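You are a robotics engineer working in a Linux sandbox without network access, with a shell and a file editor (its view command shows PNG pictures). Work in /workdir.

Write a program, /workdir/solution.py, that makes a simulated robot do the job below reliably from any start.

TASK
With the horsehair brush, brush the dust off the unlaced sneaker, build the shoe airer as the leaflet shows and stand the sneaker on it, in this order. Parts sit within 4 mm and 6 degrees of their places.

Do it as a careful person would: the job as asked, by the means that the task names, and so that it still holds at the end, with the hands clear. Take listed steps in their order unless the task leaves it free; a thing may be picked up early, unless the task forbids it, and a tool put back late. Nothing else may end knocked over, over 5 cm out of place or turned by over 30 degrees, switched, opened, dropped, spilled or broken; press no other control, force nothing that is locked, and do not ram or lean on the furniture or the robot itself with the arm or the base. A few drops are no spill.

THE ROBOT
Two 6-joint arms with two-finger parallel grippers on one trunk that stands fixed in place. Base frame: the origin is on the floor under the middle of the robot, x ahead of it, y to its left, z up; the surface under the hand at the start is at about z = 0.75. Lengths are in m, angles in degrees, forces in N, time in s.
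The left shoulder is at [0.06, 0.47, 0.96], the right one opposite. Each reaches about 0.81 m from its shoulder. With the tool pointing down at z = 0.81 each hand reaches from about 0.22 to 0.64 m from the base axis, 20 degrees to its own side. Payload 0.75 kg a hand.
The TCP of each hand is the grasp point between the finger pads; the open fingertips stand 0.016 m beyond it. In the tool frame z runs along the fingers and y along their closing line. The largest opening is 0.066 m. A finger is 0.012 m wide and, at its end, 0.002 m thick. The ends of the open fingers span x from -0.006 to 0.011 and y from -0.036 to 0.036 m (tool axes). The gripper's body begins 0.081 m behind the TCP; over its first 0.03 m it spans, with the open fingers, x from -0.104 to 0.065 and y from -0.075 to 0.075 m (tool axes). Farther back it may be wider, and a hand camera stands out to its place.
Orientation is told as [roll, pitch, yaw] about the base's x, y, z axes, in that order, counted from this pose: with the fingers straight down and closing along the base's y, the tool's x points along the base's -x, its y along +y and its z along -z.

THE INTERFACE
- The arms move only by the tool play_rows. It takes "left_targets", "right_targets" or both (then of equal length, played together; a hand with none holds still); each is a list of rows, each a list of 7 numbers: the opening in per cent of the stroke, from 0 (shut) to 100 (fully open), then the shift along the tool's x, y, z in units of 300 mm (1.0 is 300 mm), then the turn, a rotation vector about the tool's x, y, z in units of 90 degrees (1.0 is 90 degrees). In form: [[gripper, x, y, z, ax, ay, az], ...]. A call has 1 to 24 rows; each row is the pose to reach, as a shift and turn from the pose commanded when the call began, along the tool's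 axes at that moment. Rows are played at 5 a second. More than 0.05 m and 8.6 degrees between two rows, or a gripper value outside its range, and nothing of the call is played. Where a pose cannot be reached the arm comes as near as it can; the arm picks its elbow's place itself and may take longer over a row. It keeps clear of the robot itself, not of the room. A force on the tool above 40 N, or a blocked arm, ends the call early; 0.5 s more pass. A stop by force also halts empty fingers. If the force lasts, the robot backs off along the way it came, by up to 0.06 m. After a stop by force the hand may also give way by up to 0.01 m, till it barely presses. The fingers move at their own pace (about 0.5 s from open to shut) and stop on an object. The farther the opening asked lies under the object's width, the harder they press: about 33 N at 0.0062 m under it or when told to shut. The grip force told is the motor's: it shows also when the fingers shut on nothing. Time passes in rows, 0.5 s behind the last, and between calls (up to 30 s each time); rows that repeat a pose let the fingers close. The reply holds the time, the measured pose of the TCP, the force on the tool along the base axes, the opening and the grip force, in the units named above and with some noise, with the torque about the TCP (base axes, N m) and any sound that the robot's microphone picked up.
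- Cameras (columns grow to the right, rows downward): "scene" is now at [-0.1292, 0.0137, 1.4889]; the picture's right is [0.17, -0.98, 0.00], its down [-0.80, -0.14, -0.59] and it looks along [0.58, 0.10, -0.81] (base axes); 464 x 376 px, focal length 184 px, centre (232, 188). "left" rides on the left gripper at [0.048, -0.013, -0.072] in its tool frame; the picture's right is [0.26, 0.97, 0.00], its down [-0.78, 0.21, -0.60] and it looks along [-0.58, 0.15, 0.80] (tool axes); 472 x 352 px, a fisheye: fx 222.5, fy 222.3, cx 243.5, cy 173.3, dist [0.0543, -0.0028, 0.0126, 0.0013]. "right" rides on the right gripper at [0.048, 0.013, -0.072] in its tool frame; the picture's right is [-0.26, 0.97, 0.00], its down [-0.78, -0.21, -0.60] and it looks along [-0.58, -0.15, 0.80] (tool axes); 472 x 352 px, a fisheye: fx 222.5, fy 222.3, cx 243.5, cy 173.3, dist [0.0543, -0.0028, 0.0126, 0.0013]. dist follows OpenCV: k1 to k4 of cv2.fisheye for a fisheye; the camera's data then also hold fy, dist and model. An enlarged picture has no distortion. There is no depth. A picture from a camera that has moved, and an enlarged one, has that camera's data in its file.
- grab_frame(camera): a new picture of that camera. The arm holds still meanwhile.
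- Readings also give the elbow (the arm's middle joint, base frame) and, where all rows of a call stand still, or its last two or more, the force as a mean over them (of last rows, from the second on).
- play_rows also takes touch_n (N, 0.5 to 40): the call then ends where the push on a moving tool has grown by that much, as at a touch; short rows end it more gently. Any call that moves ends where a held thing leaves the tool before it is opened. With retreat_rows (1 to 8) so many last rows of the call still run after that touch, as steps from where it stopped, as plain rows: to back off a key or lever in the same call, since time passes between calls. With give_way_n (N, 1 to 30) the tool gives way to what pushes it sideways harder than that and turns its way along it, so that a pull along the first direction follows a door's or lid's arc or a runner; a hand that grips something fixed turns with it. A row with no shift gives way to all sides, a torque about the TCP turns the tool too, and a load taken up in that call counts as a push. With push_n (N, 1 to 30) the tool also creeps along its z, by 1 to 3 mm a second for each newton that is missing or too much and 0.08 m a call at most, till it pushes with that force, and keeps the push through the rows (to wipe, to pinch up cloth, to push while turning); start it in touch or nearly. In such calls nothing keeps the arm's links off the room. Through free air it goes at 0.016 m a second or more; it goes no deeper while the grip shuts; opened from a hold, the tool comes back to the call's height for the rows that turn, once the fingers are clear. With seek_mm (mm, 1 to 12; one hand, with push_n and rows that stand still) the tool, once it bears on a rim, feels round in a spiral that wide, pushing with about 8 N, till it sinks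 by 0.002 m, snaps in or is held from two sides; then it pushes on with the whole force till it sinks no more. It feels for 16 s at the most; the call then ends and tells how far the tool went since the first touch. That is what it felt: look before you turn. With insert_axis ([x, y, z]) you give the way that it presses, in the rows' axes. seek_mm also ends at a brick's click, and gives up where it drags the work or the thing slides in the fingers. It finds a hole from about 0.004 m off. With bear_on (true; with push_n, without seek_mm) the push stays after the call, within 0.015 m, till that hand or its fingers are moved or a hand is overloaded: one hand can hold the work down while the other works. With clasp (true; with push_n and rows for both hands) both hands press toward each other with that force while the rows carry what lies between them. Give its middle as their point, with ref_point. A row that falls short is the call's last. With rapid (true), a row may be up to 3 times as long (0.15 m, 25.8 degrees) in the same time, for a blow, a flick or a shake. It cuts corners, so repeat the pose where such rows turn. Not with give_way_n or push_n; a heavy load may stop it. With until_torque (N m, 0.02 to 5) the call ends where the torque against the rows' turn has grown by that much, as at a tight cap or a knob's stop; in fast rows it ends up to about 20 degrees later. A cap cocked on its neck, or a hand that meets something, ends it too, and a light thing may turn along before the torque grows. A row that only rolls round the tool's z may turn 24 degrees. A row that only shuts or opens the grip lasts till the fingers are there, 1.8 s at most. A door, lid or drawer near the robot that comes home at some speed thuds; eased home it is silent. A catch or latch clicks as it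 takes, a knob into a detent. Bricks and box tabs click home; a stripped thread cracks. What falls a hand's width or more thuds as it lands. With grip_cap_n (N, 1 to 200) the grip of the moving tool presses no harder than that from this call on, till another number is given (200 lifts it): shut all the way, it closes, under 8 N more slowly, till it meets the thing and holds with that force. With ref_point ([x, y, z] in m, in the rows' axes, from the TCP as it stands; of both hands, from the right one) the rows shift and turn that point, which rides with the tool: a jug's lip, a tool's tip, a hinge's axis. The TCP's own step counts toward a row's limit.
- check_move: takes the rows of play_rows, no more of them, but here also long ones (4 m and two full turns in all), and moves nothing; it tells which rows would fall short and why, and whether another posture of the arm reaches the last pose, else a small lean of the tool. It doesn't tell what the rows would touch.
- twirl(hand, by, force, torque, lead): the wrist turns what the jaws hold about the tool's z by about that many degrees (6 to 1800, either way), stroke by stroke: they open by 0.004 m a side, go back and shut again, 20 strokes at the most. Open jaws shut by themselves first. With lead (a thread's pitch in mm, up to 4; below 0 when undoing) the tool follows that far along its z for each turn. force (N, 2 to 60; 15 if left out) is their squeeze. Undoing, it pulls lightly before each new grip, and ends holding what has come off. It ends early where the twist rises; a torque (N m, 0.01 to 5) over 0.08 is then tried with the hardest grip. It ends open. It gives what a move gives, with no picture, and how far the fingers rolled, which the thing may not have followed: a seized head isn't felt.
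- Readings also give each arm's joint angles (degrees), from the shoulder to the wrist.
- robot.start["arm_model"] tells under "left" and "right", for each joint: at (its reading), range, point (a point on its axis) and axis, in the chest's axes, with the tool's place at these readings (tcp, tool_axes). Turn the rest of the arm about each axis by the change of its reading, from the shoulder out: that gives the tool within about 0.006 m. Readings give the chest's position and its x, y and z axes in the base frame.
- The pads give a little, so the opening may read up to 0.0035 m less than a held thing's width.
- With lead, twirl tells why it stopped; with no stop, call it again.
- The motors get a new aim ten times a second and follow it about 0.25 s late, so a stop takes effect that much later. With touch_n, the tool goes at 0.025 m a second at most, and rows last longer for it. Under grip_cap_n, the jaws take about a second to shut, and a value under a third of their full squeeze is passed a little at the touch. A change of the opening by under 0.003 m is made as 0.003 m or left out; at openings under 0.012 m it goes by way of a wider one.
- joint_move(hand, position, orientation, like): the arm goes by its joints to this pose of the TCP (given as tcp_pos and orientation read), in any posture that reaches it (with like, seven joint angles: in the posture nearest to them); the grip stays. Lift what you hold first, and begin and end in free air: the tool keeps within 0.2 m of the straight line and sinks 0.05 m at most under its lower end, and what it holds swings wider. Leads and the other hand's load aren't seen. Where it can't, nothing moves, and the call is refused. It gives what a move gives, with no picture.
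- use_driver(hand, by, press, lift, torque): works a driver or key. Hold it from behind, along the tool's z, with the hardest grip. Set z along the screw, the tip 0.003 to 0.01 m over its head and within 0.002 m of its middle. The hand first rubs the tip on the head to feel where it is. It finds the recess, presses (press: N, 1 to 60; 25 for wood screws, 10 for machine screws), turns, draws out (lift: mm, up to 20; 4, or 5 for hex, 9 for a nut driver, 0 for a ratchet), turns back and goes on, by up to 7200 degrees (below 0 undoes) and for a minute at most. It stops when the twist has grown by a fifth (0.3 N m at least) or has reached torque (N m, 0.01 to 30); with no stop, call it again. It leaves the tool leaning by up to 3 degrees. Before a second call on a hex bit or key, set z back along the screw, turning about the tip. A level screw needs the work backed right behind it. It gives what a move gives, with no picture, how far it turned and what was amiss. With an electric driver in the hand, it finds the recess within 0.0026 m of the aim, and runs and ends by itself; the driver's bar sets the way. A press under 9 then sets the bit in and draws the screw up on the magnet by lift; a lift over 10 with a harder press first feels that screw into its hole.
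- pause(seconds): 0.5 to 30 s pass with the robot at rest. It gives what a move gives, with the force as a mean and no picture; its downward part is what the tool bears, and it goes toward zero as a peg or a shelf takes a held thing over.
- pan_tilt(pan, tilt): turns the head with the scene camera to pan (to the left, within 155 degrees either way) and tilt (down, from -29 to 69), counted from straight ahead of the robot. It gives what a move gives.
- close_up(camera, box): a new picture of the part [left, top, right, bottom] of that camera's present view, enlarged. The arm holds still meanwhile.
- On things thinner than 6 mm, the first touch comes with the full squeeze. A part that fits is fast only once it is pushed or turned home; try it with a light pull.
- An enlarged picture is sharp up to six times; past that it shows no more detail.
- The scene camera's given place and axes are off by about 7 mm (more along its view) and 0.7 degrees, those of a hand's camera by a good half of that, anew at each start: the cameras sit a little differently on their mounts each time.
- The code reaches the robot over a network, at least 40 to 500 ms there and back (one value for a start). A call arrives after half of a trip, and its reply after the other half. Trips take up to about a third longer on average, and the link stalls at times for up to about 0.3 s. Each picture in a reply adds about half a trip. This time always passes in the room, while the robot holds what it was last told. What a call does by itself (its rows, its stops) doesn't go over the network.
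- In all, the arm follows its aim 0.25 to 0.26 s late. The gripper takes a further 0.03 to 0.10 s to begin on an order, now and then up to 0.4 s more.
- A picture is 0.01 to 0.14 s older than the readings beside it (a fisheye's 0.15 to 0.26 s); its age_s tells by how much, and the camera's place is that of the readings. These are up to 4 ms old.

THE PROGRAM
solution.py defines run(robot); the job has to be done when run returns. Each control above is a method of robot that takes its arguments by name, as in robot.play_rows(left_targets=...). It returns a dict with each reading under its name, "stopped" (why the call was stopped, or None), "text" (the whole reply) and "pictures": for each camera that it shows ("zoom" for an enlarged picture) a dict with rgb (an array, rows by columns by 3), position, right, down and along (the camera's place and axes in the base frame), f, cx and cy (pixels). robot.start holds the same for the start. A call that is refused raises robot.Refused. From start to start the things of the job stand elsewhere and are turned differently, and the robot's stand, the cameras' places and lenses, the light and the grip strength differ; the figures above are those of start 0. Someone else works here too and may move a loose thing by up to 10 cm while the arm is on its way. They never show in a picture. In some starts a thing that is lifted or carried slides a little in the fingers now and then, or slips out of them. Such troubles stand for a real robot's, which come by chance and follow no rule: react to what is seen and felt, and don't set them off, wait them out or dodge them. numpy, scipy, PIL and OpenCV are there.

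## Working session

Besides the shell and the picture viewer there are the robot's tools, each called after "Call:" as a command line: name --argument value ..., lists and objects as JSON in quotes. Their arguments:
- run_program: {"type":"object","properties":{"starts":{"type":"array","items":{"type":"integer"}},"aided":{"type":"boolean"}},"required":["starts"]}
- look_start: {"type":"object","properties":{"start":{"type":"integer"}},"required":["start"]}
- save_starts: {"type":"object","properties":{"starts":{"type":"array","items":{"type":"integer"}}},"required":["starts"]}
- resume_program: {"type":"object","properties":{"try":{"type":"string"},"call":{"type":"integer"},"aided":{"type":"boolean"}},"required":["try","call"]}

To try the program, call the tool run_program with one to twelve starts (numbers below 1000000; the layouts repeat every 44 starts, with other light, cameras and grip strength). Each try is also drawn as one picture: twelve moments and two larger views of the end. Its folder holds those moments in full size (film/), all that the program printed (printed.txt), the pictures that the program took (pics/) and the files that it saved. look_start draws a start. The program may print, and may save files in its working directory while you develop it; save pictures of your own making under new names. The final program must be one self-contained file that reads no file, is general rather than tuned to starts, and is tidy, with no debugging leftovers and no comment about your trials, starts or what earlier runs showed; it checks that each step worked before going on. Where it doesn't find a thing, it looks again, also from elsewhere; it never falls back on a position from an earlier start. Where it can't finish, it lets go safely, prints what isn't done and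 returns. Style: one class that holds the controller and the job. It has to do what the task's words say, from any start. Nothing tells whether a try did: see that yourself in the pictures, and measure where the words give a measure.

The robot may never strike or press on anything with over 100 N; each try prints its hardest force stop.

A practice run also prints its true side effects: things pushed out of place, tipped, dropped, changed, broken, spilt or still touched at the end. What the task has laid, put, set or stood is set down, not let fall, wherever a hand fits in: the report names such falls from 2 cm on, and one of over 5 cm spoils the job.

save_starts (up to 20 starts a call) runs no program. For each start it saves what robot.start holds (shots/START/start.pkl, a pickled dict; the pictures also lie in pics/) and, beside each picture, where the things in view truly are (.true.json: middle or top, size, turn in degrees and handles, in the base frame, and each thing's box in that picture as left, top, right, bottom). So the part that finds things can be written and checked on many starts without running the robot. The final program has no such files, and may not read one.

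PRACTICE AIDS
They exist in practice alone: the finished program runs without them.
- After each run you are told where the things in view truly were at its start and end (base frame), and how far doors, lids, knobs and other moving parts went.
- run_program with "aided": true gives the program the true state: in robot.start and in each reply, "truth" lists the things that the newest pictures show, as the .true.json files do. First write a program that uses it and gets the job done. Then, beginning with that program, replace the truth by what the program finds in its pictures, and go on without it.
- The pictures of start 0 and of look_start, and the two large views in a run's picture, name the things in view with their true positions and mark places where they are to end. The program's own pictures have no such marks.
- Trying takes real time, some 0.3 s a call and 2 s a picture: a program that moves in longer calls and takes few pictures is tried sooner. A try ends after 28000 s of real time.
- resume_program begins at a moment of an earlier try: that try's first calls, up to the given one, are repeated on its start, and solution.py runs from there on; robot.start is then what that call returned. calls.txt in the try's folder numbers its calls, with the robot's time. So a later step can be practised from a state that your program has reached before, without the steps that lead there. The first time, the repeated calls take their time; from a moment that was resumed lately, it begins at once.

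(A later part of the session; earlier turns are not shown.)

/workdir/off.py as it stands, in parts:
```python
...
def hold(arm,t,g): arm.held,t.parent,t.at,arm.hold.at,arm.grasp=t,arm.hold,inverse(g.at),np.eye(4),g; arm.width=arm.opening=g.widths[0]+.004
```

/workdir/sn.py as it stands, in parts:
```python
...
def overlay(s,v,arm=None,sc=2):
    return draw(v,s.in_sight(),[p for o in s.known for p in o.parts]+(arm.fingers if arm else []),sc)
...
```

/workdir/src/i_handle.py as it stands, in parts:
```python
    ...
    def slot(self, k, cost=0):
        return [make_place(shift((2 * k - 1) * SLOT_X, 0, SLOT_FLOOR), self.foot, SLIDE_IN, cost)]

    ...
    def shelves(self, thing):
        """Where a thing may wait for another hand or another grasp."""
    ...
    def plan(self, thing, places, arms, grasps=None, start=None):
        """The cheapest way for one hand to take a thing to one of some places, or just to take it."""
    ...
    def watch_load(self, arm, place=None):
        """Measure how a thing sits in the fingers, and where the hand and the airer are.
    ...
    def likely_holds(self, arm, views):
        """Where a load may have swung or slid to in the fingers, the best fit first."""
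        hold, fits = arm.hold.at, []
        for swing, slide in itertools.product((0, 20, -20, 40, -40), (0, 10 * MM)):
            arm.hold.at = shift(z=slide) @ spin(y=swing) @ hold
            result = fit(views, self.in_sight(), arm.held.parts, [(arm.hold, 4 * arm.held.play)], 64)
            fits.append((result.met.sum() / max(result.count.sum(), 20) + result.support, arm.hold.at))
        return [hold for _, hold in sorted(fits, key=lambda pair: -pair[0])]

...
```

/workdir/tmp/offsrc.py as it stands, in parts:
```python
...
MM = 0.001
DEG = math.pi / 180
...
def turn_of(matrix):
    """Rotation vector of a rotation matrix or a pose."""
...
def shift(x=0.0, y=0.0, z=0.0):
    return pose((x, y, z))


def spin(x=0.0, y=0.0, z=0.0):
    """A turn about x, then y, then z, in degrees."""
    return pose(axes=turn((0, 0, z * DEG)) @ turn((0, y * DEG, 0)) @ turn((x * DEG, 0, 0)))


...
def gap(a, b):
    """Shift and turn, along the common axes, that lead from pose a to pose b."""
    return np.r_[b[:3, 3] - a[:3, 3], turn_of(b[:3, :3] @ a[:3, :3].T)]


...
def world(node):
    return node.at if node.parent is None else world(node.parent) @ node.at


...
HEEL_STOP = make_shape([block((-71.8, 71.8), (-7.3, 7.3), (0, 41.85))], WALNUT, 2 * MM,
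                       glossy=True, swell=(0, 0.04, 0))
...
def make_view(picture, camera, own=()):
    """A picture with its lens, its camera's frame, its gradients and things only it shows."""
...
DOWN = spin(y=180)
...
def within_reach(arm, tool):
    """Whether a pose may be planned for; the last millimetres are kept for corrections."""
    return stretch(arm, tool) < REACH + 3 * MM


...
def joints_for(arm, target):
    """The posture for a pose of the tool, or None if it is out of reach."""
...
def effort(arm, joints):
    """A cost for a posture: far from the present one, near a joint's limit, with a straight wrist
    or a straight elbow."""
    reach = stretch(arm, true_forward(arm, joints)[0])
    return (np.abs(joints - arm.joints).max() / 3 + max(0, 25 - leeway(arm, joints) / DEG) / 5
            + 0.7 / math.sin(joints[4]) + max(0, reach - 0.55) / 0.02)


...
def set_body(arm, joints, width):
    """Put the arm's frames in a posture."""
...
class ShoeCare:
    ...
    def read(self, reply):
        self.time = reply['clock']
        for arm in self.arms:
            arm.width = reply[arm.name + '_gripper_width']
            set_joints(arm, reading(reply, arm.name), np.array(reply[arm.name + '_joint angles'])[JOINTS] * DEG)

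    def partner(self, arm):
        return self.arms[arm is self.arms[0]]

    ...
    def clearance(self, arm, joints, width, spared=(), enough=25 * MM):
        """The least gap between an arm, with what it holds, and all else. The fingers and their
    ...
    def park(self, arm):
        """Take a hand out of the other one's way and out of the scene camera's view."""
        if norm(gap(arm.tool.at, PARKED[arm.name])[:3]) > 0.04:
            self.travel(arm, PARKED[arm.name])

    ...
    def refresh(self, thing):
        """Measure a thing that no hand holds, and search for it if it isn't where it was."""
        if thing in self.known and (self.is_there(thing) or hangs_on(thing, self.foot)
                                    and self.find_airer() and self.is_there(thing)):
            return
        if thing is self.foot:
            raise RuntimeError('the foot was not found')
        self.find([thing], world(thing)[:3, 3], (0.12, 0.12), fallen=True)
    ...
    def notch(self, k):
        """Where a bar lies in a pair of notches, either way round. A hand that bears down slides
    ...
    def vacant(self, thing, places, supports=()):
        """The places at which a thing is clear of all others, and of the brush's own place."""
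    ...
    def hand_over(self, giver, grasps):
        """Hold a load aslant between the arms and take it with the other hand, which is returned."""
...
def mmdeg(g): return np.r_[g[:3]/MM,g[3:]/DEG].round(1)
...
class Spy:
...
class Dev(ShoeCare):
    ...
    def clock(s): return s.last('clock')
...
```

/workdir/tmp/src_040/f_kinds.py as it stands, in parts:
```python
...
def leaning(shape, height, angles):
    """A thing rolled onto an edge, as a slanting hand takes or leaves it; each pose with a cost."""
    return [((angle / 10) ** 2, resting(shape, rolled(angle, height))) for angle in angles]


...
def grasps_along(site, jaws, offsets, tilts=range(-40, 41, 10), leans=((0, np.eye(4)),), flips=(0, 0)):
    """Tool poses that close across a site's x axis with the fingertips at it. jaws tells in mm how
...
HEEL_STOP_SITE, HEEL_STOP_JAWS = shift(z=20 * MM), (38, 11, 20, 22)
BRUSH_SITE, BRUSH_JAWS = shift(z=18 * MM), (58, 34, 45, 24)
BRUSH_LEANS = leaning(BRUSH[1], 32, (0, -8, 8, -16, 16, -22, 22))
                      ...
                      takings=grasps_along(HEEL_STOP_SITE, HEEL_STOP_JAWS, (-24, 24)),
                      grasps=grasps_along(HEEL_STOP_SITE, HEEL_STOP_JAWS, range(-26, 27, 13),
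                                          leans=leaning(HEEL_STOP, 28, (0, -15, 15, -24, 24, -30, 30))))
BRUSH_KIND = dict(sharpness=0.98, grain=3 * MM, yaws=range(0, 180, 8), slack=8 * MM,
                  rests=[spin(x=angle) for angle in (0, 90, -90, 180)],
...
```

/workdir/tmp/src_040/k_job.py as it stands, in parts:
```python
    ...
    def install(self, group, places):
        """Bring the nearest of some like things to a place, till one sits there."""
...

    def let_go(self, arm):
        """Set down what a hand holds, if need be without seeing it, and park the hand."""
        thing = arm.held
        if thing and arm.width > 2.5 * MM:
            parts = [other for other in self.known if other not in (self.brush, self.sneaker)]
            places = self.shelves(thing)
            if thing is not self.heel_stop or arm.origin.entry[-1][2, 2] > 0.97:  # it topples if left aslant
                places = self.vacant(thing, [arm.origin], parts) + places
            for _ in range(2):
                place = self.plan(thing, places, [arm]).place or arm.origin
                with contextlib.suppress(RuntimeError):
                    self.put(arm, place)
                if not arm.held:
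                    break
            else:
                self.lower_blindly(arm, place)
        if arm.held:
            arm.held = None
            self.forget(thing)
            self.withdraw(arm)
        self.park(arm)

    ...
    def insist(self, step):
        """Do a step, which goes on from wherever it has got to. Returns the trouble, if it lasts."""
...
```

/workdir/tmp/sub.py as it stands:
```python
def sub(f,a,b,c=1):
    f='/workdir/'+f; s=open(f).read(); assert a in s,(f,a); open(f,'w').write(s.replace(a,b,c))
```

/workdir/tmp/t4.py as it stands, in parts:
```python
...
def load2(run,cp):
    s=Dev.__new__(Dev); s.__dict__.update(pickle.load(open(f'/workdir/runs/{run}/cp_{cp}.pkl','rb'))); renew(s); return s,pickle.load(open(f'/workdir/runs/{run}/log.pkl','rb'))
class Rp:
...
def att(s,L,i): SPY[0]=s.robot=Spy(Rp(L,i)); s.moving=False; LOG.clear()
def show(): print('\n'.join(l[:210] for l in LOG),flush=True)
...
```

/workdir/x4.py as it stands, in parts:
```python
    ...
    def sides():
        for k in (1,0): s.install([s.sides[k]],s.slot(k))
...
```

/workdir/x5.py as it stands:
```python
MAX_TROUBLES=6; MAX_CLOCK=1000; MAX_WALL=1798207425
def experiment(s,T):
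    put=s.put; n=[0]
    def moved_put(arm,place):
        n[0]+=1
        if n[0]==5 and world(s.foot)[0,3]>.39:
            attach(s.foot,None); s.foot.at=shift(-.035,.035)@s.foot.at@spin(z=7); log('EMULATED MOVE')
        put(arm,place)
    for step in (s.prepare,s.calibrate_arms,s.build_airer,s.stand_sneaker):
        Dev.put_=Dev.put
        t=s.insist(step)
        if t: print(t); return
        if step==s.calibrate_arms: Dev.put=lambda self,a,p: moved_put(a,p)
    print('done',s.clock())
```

```bash
cd /workdir; for k in 32 36 40; do echo "=== $k"; grep 'TROUB\|EMUL\|FOUND\|STOP' runs/041_start$k/dev.txt | cut -c1-250 | sed 's/up\[0. 0. 1.\]//g'; done; echo; awk '/PICK heel stop/{f=1} f' runs/041_start27/dev.txt | grep -v ' m slat\| m side\| m brush\| m sneaker' | cut -c1-235 | head -75
```

```text
=== 32
#22 FOUND (356 -301 756.0 y-0.5) 4s
#31 FOUND (356 -128 756.0 y-0.2) (356 -257 756.0 y-0.3) (356 -214 756.0 y-0.3) (356 -171 756.0 y-0.3) (459 134 756.0 y84.7) 23s
#32 FOUND (539 -41 750.0 y-80.1) 2s
#33 FOUND (598 173 749.0 y-94.1) 5s
=== 36
#22 FOUND (318 -209 756.0 y-0.3) 3s
#23 FOUND (318 -37 756.0 y-0.0) (318 -80 756.0 y-0.1) (318 -123 756.0 y-0.1) (318 -166 756.0 y-0.2) (424 -29 756.0 y89.9) 6s
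#24 FOUND (515 47 750.0 y87.4) 3s
#25 FOUND (538 277 749.0 y-91.0) 4s
#197 STOP stopped in row 5 (left hand): the held thing left the tool; the commanded pose is now the measured one
#197 TROUBLE RuntimeError('the left hand was stopped') play<drive<go<lift<pick<pick<carry<bring<install<build_airer t=315
#207 FOUND (425 -24 756.0 y88.7)TRUE(107 -200 763 y-1 t0) err(-0.9 0.1 0.4) 46s
=== 40
#22 FOUND (412 -246 756.0 y-0.3) 4s
#23 FOUND (412 -74 756.0 y-0.1) (412 -160 756.0 y-0.1) (412 -31 756.0 y0.1) (412 -117 756.0 y-0.2) (411 -203 756.0 y-0.2) 6s
#24 FOUND (577 17 750.0 y-83.9) 2s
#25 FOUND (612 300 749.0 y-93.1) 5s
#181 EMULATED MOVE
#185 TROUBLE RuntimeError('the slat has shifted in the fingers') watch_load<watch_load<put<put<moved_put<<lambda><carry<bring<install<build_airer t=323

#108 PICK heel stop right cost 18.4 grasp [-25.   0.  39.   0. -10.   0.] lean -24 t=177
#111  m heel stop OK 68/72 s0.97 (320 -191 755.9 y0.5) TRUE(0 -385 777 y-90 t0) err(3.9 -0.1 -0.2) tool[ 1.   0.7 -1.8  0.  -0.1  0. ] heel stop[-0.5  0.2 -0.1 -0.2  0.  -0. ] 0.1s
#114  m heel stop OK 77/81 s0.97 (320 -192 755.8 y0.5) TRUE(0 -385 777 y-90 t0) err(3.7 -0.3 -0.3) tool[-0.2  0.3 -0.3 -0.   0.  -0.1] heel stop[-0.2 -0.2 -0.1 -0.1  0.   0.1] 0.1s
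#118  picked w=14.1
#118 PUT heel stop right (-0 -111 68.6 y0.0)
#123  m heel stop BAD 41/123 335/421 s0.38 (316 84 875.9 y0.7) TRUE(-39 -111 856 y-90 t82) err(38.4 1.5 40.8) tool[0. 0. 0. 0. 0. 0.] [0. 0. 0. 0. 0. 0.] foot[0. 0. 0. 0. 0. 0.] 0.6s
#123  m heel stop BAD 60/115 330/415 s0.59 (316 84 875.9 y0.7) TRUE(-39 -111 856 y-90 t82) err(38.4 1.5 40.8) tool[0. 0. 0. 0. 0. 0.] [0. 0. 0. 0. 0. 0.] foot[0. 0. 0. 0. 0. 0.] 0.8s
#123  m heel stop OK 77/110 334/419 s0.71 (315 83 878.4 y3.2) TRUE(-39 -111 856 y-90 t82) err(39.2 2.2 43.2) tool[-0.   0.   0.1 -0.1 -0.1 -0. ] [-1.1  0.5 -2.4 -0.2 -3.4 -0.5] foot[0.1 0.1 0.  0.  0.  0.1] 0.5s
#123   off place [-3.1 -0.3 53.8 -5.3  5.4  2.7] F [ -6 -12  -2]
#127  m heel stop BAD 60/103 273/341 s0.29 (323 82 858.4 y1.4) TRUE(-34 -109 834 y-90 t82) err(39.9 -3.0 45.3) tool[0. 0. 0. 0. 0. 0.] [0. 0. 0. 0. 0. 0.] foot[0. 0. 0. 0. 0. 0.] 0.6s
#127  m heel stop BAD 66/112 272/341 s0.61 (323 82 858.4 y1.4) TRUE(-34 -109 834 y-90 t82) err(39.9 -3.0 45.3) tool[0. 0. 0. 0. 0. 0.] [0. 0. 0. 0. 0. 0.] foot[0. 0. 0. 0. 0. 0.] 0.8s
#127  m heel stop OK 76/96 275/343 s0.74 (331 84 872.3 y0.9) TRUE(-34 -109 834 y-90 t82) err(46.2 -2.4 59.0) tool[ 0.9  0.4  0.8  0.1  0.4 -0. ] [ 0.2  0.  -0.2 -0.3 -1.7 -0.4] foot[-0.4  0.1  0.   0.   0.  -0.3] 0.5s
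#127   off place [14.4  0.2 47.7  3.1 -8.4  0.6] F [3 7 8]
#131  m heel stop BAD 48/99 294/356 s0.19 (342 85 853.8 y-1.6) TRUE(-26 -107 832 y-95 t90) err(51.2 -3.4 42.7) tool[0. 0. 0. 0. 0. 0.] [0. 0. 0. 0. 0. 0.] foot[0. 0. 0. 0. 0. 0.] 0.4s
#131  m heel stop BAD 46/89 293/355 s0.27 (342 85 853.8 y-1.6) TRUE(-26 -107 832 y-95 t90) err(51.2 -3.4 42.7) tool[0. 0. 0. 0. 0. 0.] [0. 0. 0. 0. 0. 0.] foot[0. 0. 0. 0. 0. 0.] 0.9s
#131  m heel stop OK 62/93 292/357 s0.80 (343 85 859.7 y-1.6) TRUE(-26 -107 832 y-95 t90) err(53.0 -3.6 48.6) tool[-0.3 -0.1 -0.2  0.  -0.1  0. ] [-0.4  0.2 -3.4 -0.1 -1.5 -0. ] foot[0.2 0.4 0.  0.  0.  0.1] 0.5s
#131   off place [25.4  0.8 35.1  3.1  1.6 -2.2] F [ 3 -1 29]
#135  m heel stop BAD 29/90 302/356 s0.30 (328 82 860.4 y-1.6) TRUE(-36 -109 834 y-95 t83) err(48.8 -4.1 47.2) tool[0. 0. 0. 0. 0. 0.] [0. 0. 0. 0. 0. 0.] foot[0. 0. 0. 0. 0. 0.] 0.4s
#135  m heel stop BAD 35/84 303/362 s0.18 (328 82 860.4 y-1.6) TRUE(-36 -109 834 y-95 t83) err(48.8 -4.1 47.2) tool[0. 0. 0. 0. 0. 0.] [0. 0. 0. 0. 0. 0.] foot[0. 0. 0. 0. 0. 0.] 0.9s
#135  m heel stop BAD 62/114 296/345 s0.70 (314 85 844.9 y1.6) TRUE(-36 -109 834 y-95 t83) err(38.0 -2.2 31.3) tool[0. 0. 0. 0. 0. 0.] [0. 0. 0. 0. 0. 0.] foot[0. 0. 0. 0. 0. 0.] 0.5s
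#135  m heel stop BAD 51/83 302/363 s0.56 (301 85 842.9 y6.0) TRUE(-36 -109 834 y-95 t83) err(36.9 -1.6 22.5) tool[0. 0. 0. 0. 0. 0.] [0. 0. 0. 0. 0. 0.] foot[0. 0. 0. 0. 0. 0.] 0.6s
#135  m heel stop BAD 47/101 297/346 s0.65 (327 81 862.4 y-0.4) TRUE(-36 -109 834 y-95 t83) err(36.4 -3.3 46.3) tool[0. 0. 0. 0. 0. 0.] [0. 0. 0. 0. 0. 0.] foot[0. 0. 0. 0. 0. 0.] 0.5s
#135  m heel stop BAD 29/90 302/356 s0.30 (328 82 860.4 y-1.6) TRUE(-36 -109 834 y-95 t83) err(48.8 -4.1 47.2) tool[0. 0. 0. 0. 0. 0.] [0. 0. 0. 0. 0. 0.] foot[0. 0. 0. 0. 0. 0.] 0.4s
#135  m heel stop BAD 35/84 303/362 s0.18 (328 82 860.4 y-1.6) TRUE(-36 -109 834 y-95 t83) err(48.8 -4.1 47.2) tool[0. 0. 0. 0. 0. 0.] [0. 0. 0. 0. 0. 0.] foot[0. 0. 0. 0. 0. 0.] 0.7s
#135  m heel stop OK 62/114 296/345 s0.70 (313 85 845.4 y1.6) TRUE(-36 -109 834 y-95 t83) err(38.3 -2.3 31.8) tool[-0.1 -0.2 -0.5 -0.1 -0.2  0. ] [-0.2 -0.  -1.  -0.3  0.4  0.2] foot[-0.4 -0.   0.   0.   0.   0.1] 0.5s
#135   off place [-3.3  0.6 20.7  4.1 12.3  0.5] F [ 1 -7  0]
#139  m heel stop BAD 26/91 327/413 s0.34 (310 90 850.8 y1.4) TRUE(-41 -105 834 y-94 t78) err(35.4 -0.1 37.8) tool[0. 0. 0. 0. 0. 0.] [0. 0. 0. 0. 0. 0.] foot[0. 0. 0. 0. 0. 0.] 0.5s
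#139  m heel stop BAD 35/76 329/416 s0.66 (310 90 850.8 y1.4) TRUE(-41 -105 834 y-94 t78) err(35.4 -0.1 37.8) tool[0. 0. 0. 0. 0. 0.] [0. 0. 0. 0. 0. 0.] foot[0. 0. 0. 0. 0. 0.] 0.6s
#139  m heel stop BAD 30/73 329/415 s0.77 (326 88 856.8 y1.2) TRUE(-41 -105 834 y-94 t78) err(40.3 -0.9 40.9) tool[0. 0. 0. 0. 0. 0.] [0. 0. 0. 0. 0. 0.] foot[0. 0. 0. 0. 0. 0.] 0.6s
#139  m heel stop BAD 29/78 328/413 s0.72 (323 89 879.2 y2.9) TRUE(-41 -105 834 y-94 t78) err(32.7 -0.0 59.6) tool[0. 0. 0. 0. 0. 0.] [0. 0. 0. 0. 0. 0.] foot[0. 0. 0. 0. 0. 0.] 0.5s
#139  m heel stop BAD 28/72 330/415 s0.74 (326 88 861.9 y2.6) TRUE(-41 -105 834 y-94 t78) err(39.3 -0.5 45.0) tool[0. 0. 0. 0. 0. 0.] [0. 0. 0. 0. 0. 0.] foot[0. 0. 0. 0. 0. 0.] 0.5s
#139  m heel stop BAD 26/91 327/413 s0.34 (310 90 850.8 y1.4) TRUE(-41 -105 834 y-94 t78) err(35.4 -0.1 37.8) tool[0. 0. 0. 0. 0. 0.] [0. 0. 0. 0. 0. 0.] foot[0. 0. 0. 0. 0. 0.] 0.4s
#139  m heel stop BAD 35/76 329/416 s0.66 (310 90 850.8 y1.4) TRUE(-41 -105 834 y-94 t78) err(35.4 -0.1 37.8) tool[0. 0. 0. 0. 0. 0.] [0. 0. 0. 0. 0. 0.] foot[0. 0. 0. 0. 0. 0.] 0.6s
#139  m heel stop BAD 30/73 329/415 s0.77 (326 88 856.8 y1.2) TRUE(-41 -105 834 y-94 t78) err(40.3 -0.9 40.9) tool[0. 0. 0. 0. 0. 0.] [0. 0. 0. 0. 0. 0.] foot[0. 0. 0. 0. 0. 0.] 0.5s
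#139  m heel stop BAD 29/78 328/413 s0.72 (323 89 879.2 y2.9) TRUE(-41 -105 834 y-94 t78) err(32.7 -0.0 59.6) tool[0. 0. 0. 0. 0. 0.] [0. 0. 0. 0. 0. 0.] foot[0. 0. 0. 0. 0. 0.] 0.6s
#139  m heel stop BAD 28/72 330/415 s0.74 (326 88 861.9 y2.6) TRUE(-41 -105 834 y-94 t78) err(39.3 -0.5 45.0) tool[0. 0. 0. 0. 0. 0.] [0. 0. 0. 0. 0. 0.] foot[0. 0. 0. 0. 0. 0.] 0.5s
#139  m heel stop BAD 26/91 327/413 s0.34 (310 90 850.8 y1.4) TRUE(-41 -105 834 y-94 t78) err(35.4 -0.1 37.8) tool[0. 0. 0. 0. 0. 0.] [0. 0. 0. 0. 0. 0.] foot[0. 0. 0. 0. 0. 0.] 0.5s
#139  m heel stop OK 35/76 329/416 s0.66 (314 89 855.6 y1.2) TRUE(-41 -105 834 y-94 t78) err(40.3 -0.1 42.5) tool[-0.1 -0.1  0.2  0.   0.2 -0.1] [-6.9  0.5 -3.2  0.6  2.  -0.1] foot[-0.4 -0.2  0.   0.   0.  -0.1] 0.6s
#139   off place [-2.   5.5 30.9  0.1  1.3  0.7] F [ 2  1 14]
#143  m heel stop BAD 22/75 167/211 s0.26 (334 86 848.3 y-0.3) TRUE(-27 -108 832 y-95 t90) err(45.0 -1.4 37.2) tool[0. 0. 0. 0. 0. 0.] [0. 0. 0. 0. 0. 0.] foot[0. 0. 0. 0. 0. 0.] 0.5s
#143  m heel stop BAD 31/61 171/222 s0.33 (334 86 848.3 y-0.3) TRUE(-27 -108 832 y-95 t90) err(45.0 -1.4 37.2) tool[0. 0. 0. 0. 0. 0.] [0. 0. 0. 0. 0. 0.] foot[0. 0. 0. 0. 0. 0.] 0.6s
#143  m heel stop BAD 33/61 168/212 s0.43 (341 85 837.8 y-1.7) TRUE(-27 -108 832 y-95 t90) err(51.7 -1.4 26.7) tool[0. 0. 0. 0. 0. 0.] [0. 0. 0. 0. 0. 0.] foot[0. 0. 0. 0. 0. 0.] 0.5s
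#143  m heel stop BAD 30/59 169/217 s0.35 (341 86 843.8 y-0.9) TRUE(-27 -108 832 y-95 t90) err(52.6 -1.0 32.7) tool[0. 0. 0. 0. 0. 0.] [0. 0. 0. 0. 0. 0.] foot[0. 0. 0. 0. 0. 0.] 0.5s
#143  m heel stop BAD 31/59 169/217 s0.35 (340 86 843.1 y-0.7) TRUE(-27 -108 832 y-95 t90) err(52.8 -1.0 32.0) tool[0. 0. 0. 0. 0. 0.] [0. 0. 0. 0. 0. 0.] foot[0. 0. 0. 0. 0. 0.] 0.5s
#143  m heel stop BAD 22/75 167/211 s0.26 (334 86 848.3 y-0.3) TRUE(-27 -108 832 y-95 t90) err(45.0 -1.4 37.2) tool[0. 0. 0. 0. 0. 0.] [0. 0. 0. 0. 0. 0.] foot[0. 0. 0. 0. 0. 0.] 0.4s
#143  m heel stop BAD 31/61 171/222 s0.33 (334 86 848.3 y-0.3) TRUE(-27 -108 832 y-95 t90) err(45.0 -1.4 37.2) tool[0. 0. 0. 0. 0. 0.] [0. 0. 0. 0. 0. 0.] foot[0. 0. 0. 0. 0. 0.] 0.7s
#143  m heel stop OK 33/61 168/212 s0.43 (341 85 838.0 y-1.7) TRUE(-27 -108 832 y-95 t90) err(51.7 -1.6 26.9) tool[-0.4 -0.   0.5  0.   0.1  0. ] [ 0.1  0.   0.3  0.1 -0.1 -0.1] foot[-0.2  0.1  0.   0.   0.  -0.1] 0.5s
#143   off place [24.8  1.3 13.4  1.5 -2.2 -2.1] F [ 3 -1 28]
#147  m heel stop BAD 21/61 264/329 s0.30 (323 81 838.8 y-1.7) TRUE(-39 -111 834 y-95 t81) err(47.4 -1.6 25.7) tool[0. 0. 0. 0. 0. 0.] [0. 0. 0. 0. 0. 0.] foot[0. 0. 0. 0. 0. 0.] 0.6s
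#147  m heel stop BAD 28/67 262/327 s0.44 (323 81 838.8 y-1.7) TRUE(-39 -111 834 y-95 t81) err(47.4 -1.6 25.7) tool[0. 0. 0. 0. 0. 0.] [0. 0. 0. 0. 0. 0.] foot[0. 0. 0. 0. 0. 0.] 1.0s
#147  m heel stop BAD 35/66 264/329 s0.77 (334 80 856.3 y-1.6) TRUE(-39 -111 834 y-95 t81) err(43.6 -1.5 37.4) tool[0. 0. 0. 0. 0. 0.] [0. 0. 0. 0. 0. 0.] foot[0. 0. 0. 0. 0. 0.] 0.5s
#147  m heel stop BAD 27/67 261/325 s0.67 (313 82 808.0 y-0.9) TRUE(-39 -111 834 y-95 t81) err(47.4 -0.9 -7.6) tool[0. 0. 0. 0. 0. 0.] [0. 0. 0. 0. 0. 0.] foot[0. 0. 0. 0. 0. 0.] 0.5s
#147  m heel stop BAD 23/66 260/324 s0.56 (303 83 818.2 y-2.0) TRUE(-39 -111 834 y-95 t81) err(38.2 -0.3 2.0) tool[0. 0. 0. 0. 0. 0.] [0. 0. 0. 0. 0. 0.] foot[0. 0. 0. 0. 0. 0.] 0.7s
#147  m heel stop BAD 21/61 264/329 s0.30 (323 81 838.8 y-1.7) TRUE(-39 -111 834 y-95 t81) err(47.4 -1.6 25.7) tool[0. 0. 0. 0. 0. 0.] [0. 0. 0. 0. 0. 0.] foot[0. 0. 0. 0. 0. 0.] 0.6s
#147  m heel stop BAD 28/67 262/327 s0.44 (323 81 838.8 y-1.7) TRUE(-39 -111 834 y-95 t81) err(47.4 -1.6 25.7) tool[0. 0. 0. 0. 0. 0.] [0. 0. 0. 0. 0. 0.] foot[0. 0. 0. 0. 0. 0.] 1.0s
#147  m heel stop OK 35/66 264/329 s0.77 (332 80 854.6 y-1.0) TRUE(-39 -111 834 y-95 t81) err(42.0 -1.3 35.1) tool[ 0.2 -0.3 -0.6 -0.1 -0.1 -0. ] [ 3.2 -0.1  1.9 -0.  -2.3 -0.4] foot[-0.6 -0.1  0.   0.   0.  -0.1] 0.7s
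#147   off place [ 17.5  -3.5  30.   -4.1 -46.1  -2.8] F [ -1 -12   0]
#147 TROUBLE RuntimeError("a pose is out of the right hand's reach") go<put<put<moved_put<<lambda><carry<bring<install<build_airer t=251
#147 CHECKPOINT t1
#147 RECOVER
#148  m foot OK 523/540 s0.72 (314 194 756.0 y0.3) TRUE(0 0 765 y-90 t0) err(0.0 0.0 0.0)  foot[0.  0.1 0.  0.  0.  0. ] 0.3s
#148 PUT heel stop right (3 -386 -0.2 y0.2)
#148 PUT heel stop right (3 -386 -0.2 y0.2)
#152 FIND heel stop
#156  m board OK 147/161 s0.61 (316 194 756.0 y0.7) TRUE(2 0 759 y-90 t0) err(-0.7 -0.4 0.0) tool[ 3.2  1.   0.2 -0.1  0.2  0. ] 0.4s
#157 FOUND (442 -37 759.6 y98.1)up[-0.59 -0.21  0.78]TRUE(-26 -108 832 y-94 t90) err(141.5 -128.3 -56.1) 43s
#158  m foot OK 656/707 s0.75 (314 194 756.0 y0.3)   foot[-0.2 -0.   0.   0.   0.  -0. ] 0.3s
#160  m foot OK 308/407 s0.63 (314 194 756.0 y0.3)   foot[-0.2 -0.1  0.   0.   0.   0. ] 0.2s
#170  m heel stop BAD 45/51 s0.47 (442 -37 759.6 y98.1) TRUE(-26 -108 832 y-94 t90) err(141.8 -128.3 -56.1)  heel stop[0. 0. 0. 0. 0. 0.] 0.1s
#170  m heel stop BAD 45/51 s0.47 (442 -37 759.6 y98.1) TRUE(-26 -108 832 y-94 t90) err(141.8 -128.3 -56.1)  heel stop[0. 0. 0. 0. 0. 0.] 0.2s
#170 FIND heel stop
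#174  m board OK 110/110 s0.89 (316 194 756.0 y0.7)  tool[ 2.8  1.4  0.2 -0.2  0.1  0.2] 0.2s
#175 FOUND (434 -20 754.7 y91.1)up[0.92 0.02 0.4 ]TRUE(-26 -108 832 y-94 t90) err(165.5 -105.8 -68.9) 45s
#176  m foot OK 519/584 s0.80 (314 194 756.0 y0.3)   foot[ 0.2  0.1  0.   0.   0.  -0. ] 0.2s
#177 PICK side left cost 0.6 grasp [ -0.  -4.  52.   0.   0. -90.] lean 0 t=332
```

```bash
cd /workdir; cat > /tmp/e.py <<'EOF'
from sub import sub
sub('src/i_handle.py','''        for swing, slide in itertools.product((0, 20, -20, 40, -40), (0, 10 * MM)):
            arm.hold.at = shift(z=slide) @ spin(y=swing) @ hold
''','''        shifts = [shift(z=slide) @ spin(y=swing) for swing in (0, 20, -20, 40, -40) for slide in (0, 10 * MM)]
        if arm.held in self.slats + [self.heel_stop]:  # a bar may dangle from the fingertips
            shifts += [shift(z=14 * MM) @ spin(y=swing) @ shift(z=slide)
                       for swing in (55, -55, 70, -70, 85, -85) for slide in (-8 * MM, 2 * MM)]
        for change in shifts:
            arm.hold.at = change @ hold
''')
EOF
PYTHONPATH=tmp python3 /tmp/e.py; ./mk.sh x5.py >/dev/null
cat > tmp/t7.py <<'EOF'
from t4 import *
s,L=load2('041_start27','t1'); a=s.arms[1]; att(s,L,122); s.read(L[121][2]); a.hold.at=np.eye(4); s.tfoot=None
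t=time.time(); s.watch_load(a,s._place); show(); print(time.time()-t, mmdeg(gap(np.eye(4),a.hold.at)),flush=True)
cv2.imwrite('/workdir/tmp/a.png',np.hstack([overlay(s,make_view(L[122][2]['pictures']['right'],a.camera),a)[:700],overlay(s,s._v)[:700]]))
th=a.held; print('plan',s.plan(th,s.shelves(th),[a]).cost,flush=True)
pickle.dump({k:v for k,v in s.__dict__.items() if k not in('robot','_v')},open('/workdir/runs/041_start27/cp_hang.pkl','wb'))
EOF
cat > tmp/t8.py <<'EOF'
from t4 import *
for run in('041_start27','041_start32','041_start40','039_start34'):
    s,L=load2(run,'build_airer'); SPY[0]=Spy(Rp(L,0))
    for k in(0,1): s.sides[k].parent,s.sides[k].at=s.foot,s.slot(k)[0].at
    th=s.heel_stop; G=th.grasps; out=[]
    for i in range(5):
        w=s.plan(th,s.shelves(th),s.arms,G[18*i:18*i+18]); out.append('%d:%.1f'%(13*i-26,w.cost)+(' lean%.0f'%(turn_of(w.lean)[0]/DEG) if w.cost<99 else ''))
    print(run,out,flush=True)
EOF
(timeout 40 ./py tmp/t8.py > tmp/m0.txt 2>&1 &); timeout 60 ./py tmp/t7.py; sleep 3; cat tmp/m0.txt; rm -f m0*.jpg
```

```text
#2  m heel stop BAD 40/121 336/421 s0.25 (316 84 876.2 y0.6) TRUE(-39 -111 856 y-90 t82) err(40.0 0.7 41.1) tool[0. 0. 0. 0. 0. 0.] [0. 0. 0. 0. 0. 0.] foot[0. 0. 0. 0. 0. 0.] 1.1s
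#2  m heel stop BAD 60/116 228/411 s0.48 (316 84 876.2 y0.6) TRUE(-39 -111 856 y-90 t82) err(40.0 0.7 41.1) tool[0. 0. 0. 0. 0. 0.] [0. 0. 0. 0. 0. 0.] foot[0. 0. 0. 0. 0. 0.] 1.7s
#2  m heel stop BAD 87/99 229/410 s0.83 (264 84 854.3 y1.3) TRUE(-39 -111 856 y-90 t82) err(8.9 1.2 2.9) tool[0. 0. 0. 0. 0. 0.] [0. 0. 0. 0. 0. 0.] foot[0. 0. 0. 0. 0. 0.] 1.2s
#2  m heel stop BAD 63/94 223/405 s0.65 (282 83 859.0 y-0.3) TRUE(-39 -111 856 y-90 t82) err(25.1 0.3 12.7) tool[0. 0. 0. 0. 0. 0.] [0. 0. 0. 0. 0. 0.] foot[0. 0. 0. 0. 0. 0.] 1.1s
#2  m heel stop OK 92/104 334/418 s0.87 (260 82 853.3 y-4.1) TRUE(-39 -111 856 y-90 t82) err(3.1 0.3 0.8) tool[-0.1  0.2 -0.2 -0.  -0.1  0. ] [ 0.3 -0.1  3.5  0.2  0.9 -0.1] foot[ 1.9 -0.3  0.   0.   0.   0.4] 
#2   off place [-57.9  -0.3  28.6  -1.8  80.5   0.4] F [-1  0  0]
7.158479690551758 [ 1.6  0.3 31.   1.9 80.8 -0.7]
plan inf
041_start27 ['-26:13.6 lean-24', '-13:14.9 lean-30', '0:14.9 lean-30', '13:15.8 lean-30', '26:19.6 lean-30']
041_start32 ['-26:12.3 lean-24', '-13:13.4 lean-30', '0:13.8 lean-30', '13:14.7 lean-30', '26:16.4 lean-30']
041_start40 ['-26:13.1 lean-24', '-13:14.3 lean-30', '0:14.1 lean-30', '13:15.4 lean-30', '26:19.4 lean-30']
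039_start34 ['-26:12.6 lean-24', '-13:13.9 lean-30', '0:14.2 lean-30', '13:15.2 lean-30', '26:17.0 lean-30']
```

View /workdir/tmp/a.png

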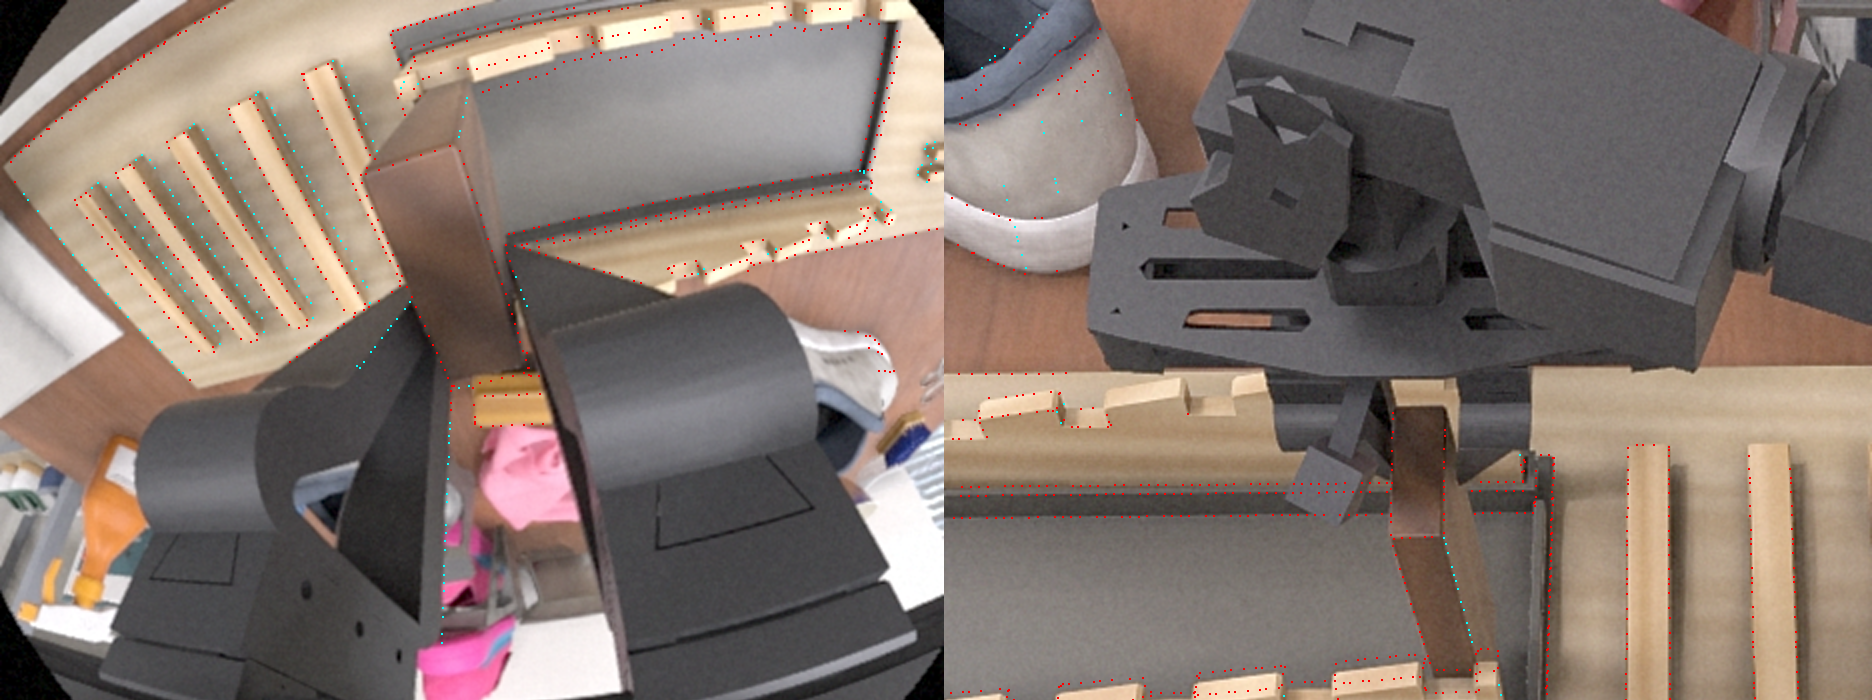

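```bash
cd /workdir; cat > /tmp/e.py <<'EOF'
from sub import sub
sub('src/f_kinds.py','''                      grasps=grasps_along(HEEL_STOP_SITE, HEEL_STOP_JAWS, range(-26, 27, 13),
                                          leans=leaning(HEEL_STOP, 28, (0, -15, 15, -24, 24, -30, 30))))
''','''                      grasps=HEEL_STOP_GRASPS)
''')
sub('src/f_kinds.py','''BRUSH_SITE, BRUSH_JAWS =''','''HEEL_STOP_LEANS = leaning(HEEL_STOP, 28, (0, -15, 15, -24, 24, -30, 30))
# Held off its middle, it swings round as soon as it slides.
HEEL_STOP_GRASPS = [grasp for offset, cost in ((0, 0), (-13, 2), (13, 2), (-26, 4), (26, 4))
                    for grasp in grasps_along(HEEL_STOP_SITE, HEEL_STOP_JAWS, [offset],
                                              leans=HEEL_STOP_LEANS, flips=(cost, cost))]
BRUSH_SITE, BRUSH_JAWS =''')
EOF
PYTHONPATH=tmp python3 /tmp/e.py; ./mk.sh x5.py
grep -h 'PICK heel stop right' runs/03*/dev.txt runs/04*/dev.txt | grep -o 'grasp.*lean -*[0-9]*' | sort | uniq -c
cat > tmp/t9.py <<'EOF'
from t4 import *
s,L=load2('041_start27','hang'); SPY[0]=Spy(Rp(L,0)); giver=s.arms[1]; taker=s.arms[0]; thing=giver.held; out=[]; t0=time.time()
for x, y, heading, lean, pitch in itertools.product((0.3, 0.4), (-0.08, 0.08), range(0, 360, 30), (-45, 0, 45),(-45,0,45)):
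    if (lean==0)==(pitch==0): continue
    tool = shift(x, y, 0.93) @ spin(x=lean, y=pitch, z=heading) @ DOWN
    joints = joints_for(giver, tool) if within_reach(giver, tool) else None
    if joints is not None and s.clearance(giver, joints, giver.width) > 20 * MM:
        set_body(giver, joints, giver.width)
        way = s.plan(thing, [], [taker], thing.takings, world(thing))
        set_body(giver, giver.joints, giver.width)
        if way.cost<99: out.append((round(way.cost+effort(giver,joints),1),x,y,heading,lean,pitch,mmdeg(gap(DOWN,way.grasp.at)).round().tolist()))
print(time.time()-t0); [print(o) for o in sorted(out)[:8]]
EOF
(timeout 60 ./py tmp/t8.py > tmp/m0.txt 2>&1 &); timeout 70 ./py tmp/t9.py; cat tmp/m0.txt
```

```text
2085 solution.py
      1 grasp [  1.   0.  39.   0. -10.   0.] lean -30
      2 grasp [  31.  -14.   21.  -11. -122.  122.] lean 0
      1 grasp [  34.  -14.   21.    0. -127.  127.] lean 0
      1 grasp [ -33.    0.   38.   16.   -0. -179.] lean -24
      1 grasp [ 7.  0. 38.  0. 10.  0.] lean 0
      2 grasp [-15.   0.  40.   0. -20.   0.] lean -30
     17 grasp [-25.   0.  39.   0. -10.   0.] lean -24
      2 grasp [-28.   0.  40.   0. -20.   0.] lean -30
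      1 grasp [-31. -14.  21.  90.   8.   8.] lean 0
      1 grasp [-37.  15.  21. -90.  -8.   8.] lean 0
      1 grasp [17.  0. 38.  0.  0.  0.] lean 0
      1 grasp [20.  0. 38.  0. 10.  0.] lean 0
      1 grasp [30.  0. 38.  0.  0.  0.] lean 0
1.8839669227600098
(np.float64(3.0), 0.3, -0.08, 90, -45, 0, [-20.0, 0.0, 38.0, 0.0, 0.0, 0.0])
(np.float64(3.1), 0.3, -0.08, 150, 0, -45, [28.0, 0.0, 38.0, 0.0, 0.0, 0.0])
(np.float64(3.2), 0.4, 0.08, 30, 0, -45, [22.0, 0.0, 40.0, 0.0, -20.0, 0.0])
(np.float64(3.3), 0.3, 0.08, 90, 0, -45, [28.0, 0.0, 38.0, 0.0, 0.0, 0.0])
(np.float64(3.5), 0.3, -0.08, 90, 0, -45, [17.0, 0.0, 38.0, 16.0, -0.0, -179.0])
(np.float64(3.7), 0.4, -0.08, 150, 0, -45, [17.0, 0.0, 38.0, 16.0, -0.0, -179.0])
(np.float64(3.7), 0.4, 0.08, 60, 0, -45, [25.0, 0.0, 39.0, 0.0, -10.0, 0.0])
(np.float64(4.2), 0.3, -0.08, 180, 0, -45, [28.0, 0.0, 38.0, 0.0, 0.0, 0.0])
041_start27 ['-26:14.9 lean-30', '-13:16.9 lean-30', '0:17.8 lean-30', '13:17.6 lean-24', '26:23.6 lean-30']
```

```bash
cd /workdir; cat > /tmp/e.py <<'EOF'
from sub import sub
sub('src/k_job.py','''                places = self.vacant(thing, [arm.origin], parts) + places
''','''                places = self.vacant(thing, [arm.origin], parts) + places
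            if thing is self.heel_stop and not self.plan(thing, places, [arm]).place:
                arm = self.change_hands(arm)
''')
sub('src/k_job.py','''    def let_go(self, arm):''','''    def change_hands(self, giver):
        """Have the other hand take over a load that dangles, if it can. Returns the hand that has it."""
        taker = self.partner(giver)
        if not taker.held:
            with contextlib.suppress(RuntimeError):
                self.hand_over(giver, giver.held.takings)
            if taker.held:
                return taker
            self.park(taker)
        return giver

    def let_go(self, arm):''')
EOF
PYTHONPATH=tmp python3 /tmp/e.py
cat > x6.py <<EOF
MAX_TROUBLES=4; MAX_CLOCK=1000; MAX_WALL=$(( $(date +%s) + 1020 ))
def experiment(s,T):
    def heel():
        s.refresh(s.foot)
        for k in (1,0): s.install([s.sides[k]],s.slot(k))
        s.install([s.heel_stop],s.notch(0))
    for step in (s.prepare,s.calibrate_arms,heel):
        t=s.insist(step)
        if t: print(t); return
    print('done',s.clock())
EOF
./mk.sh x6.py
```

```text
2094 solution.py
```

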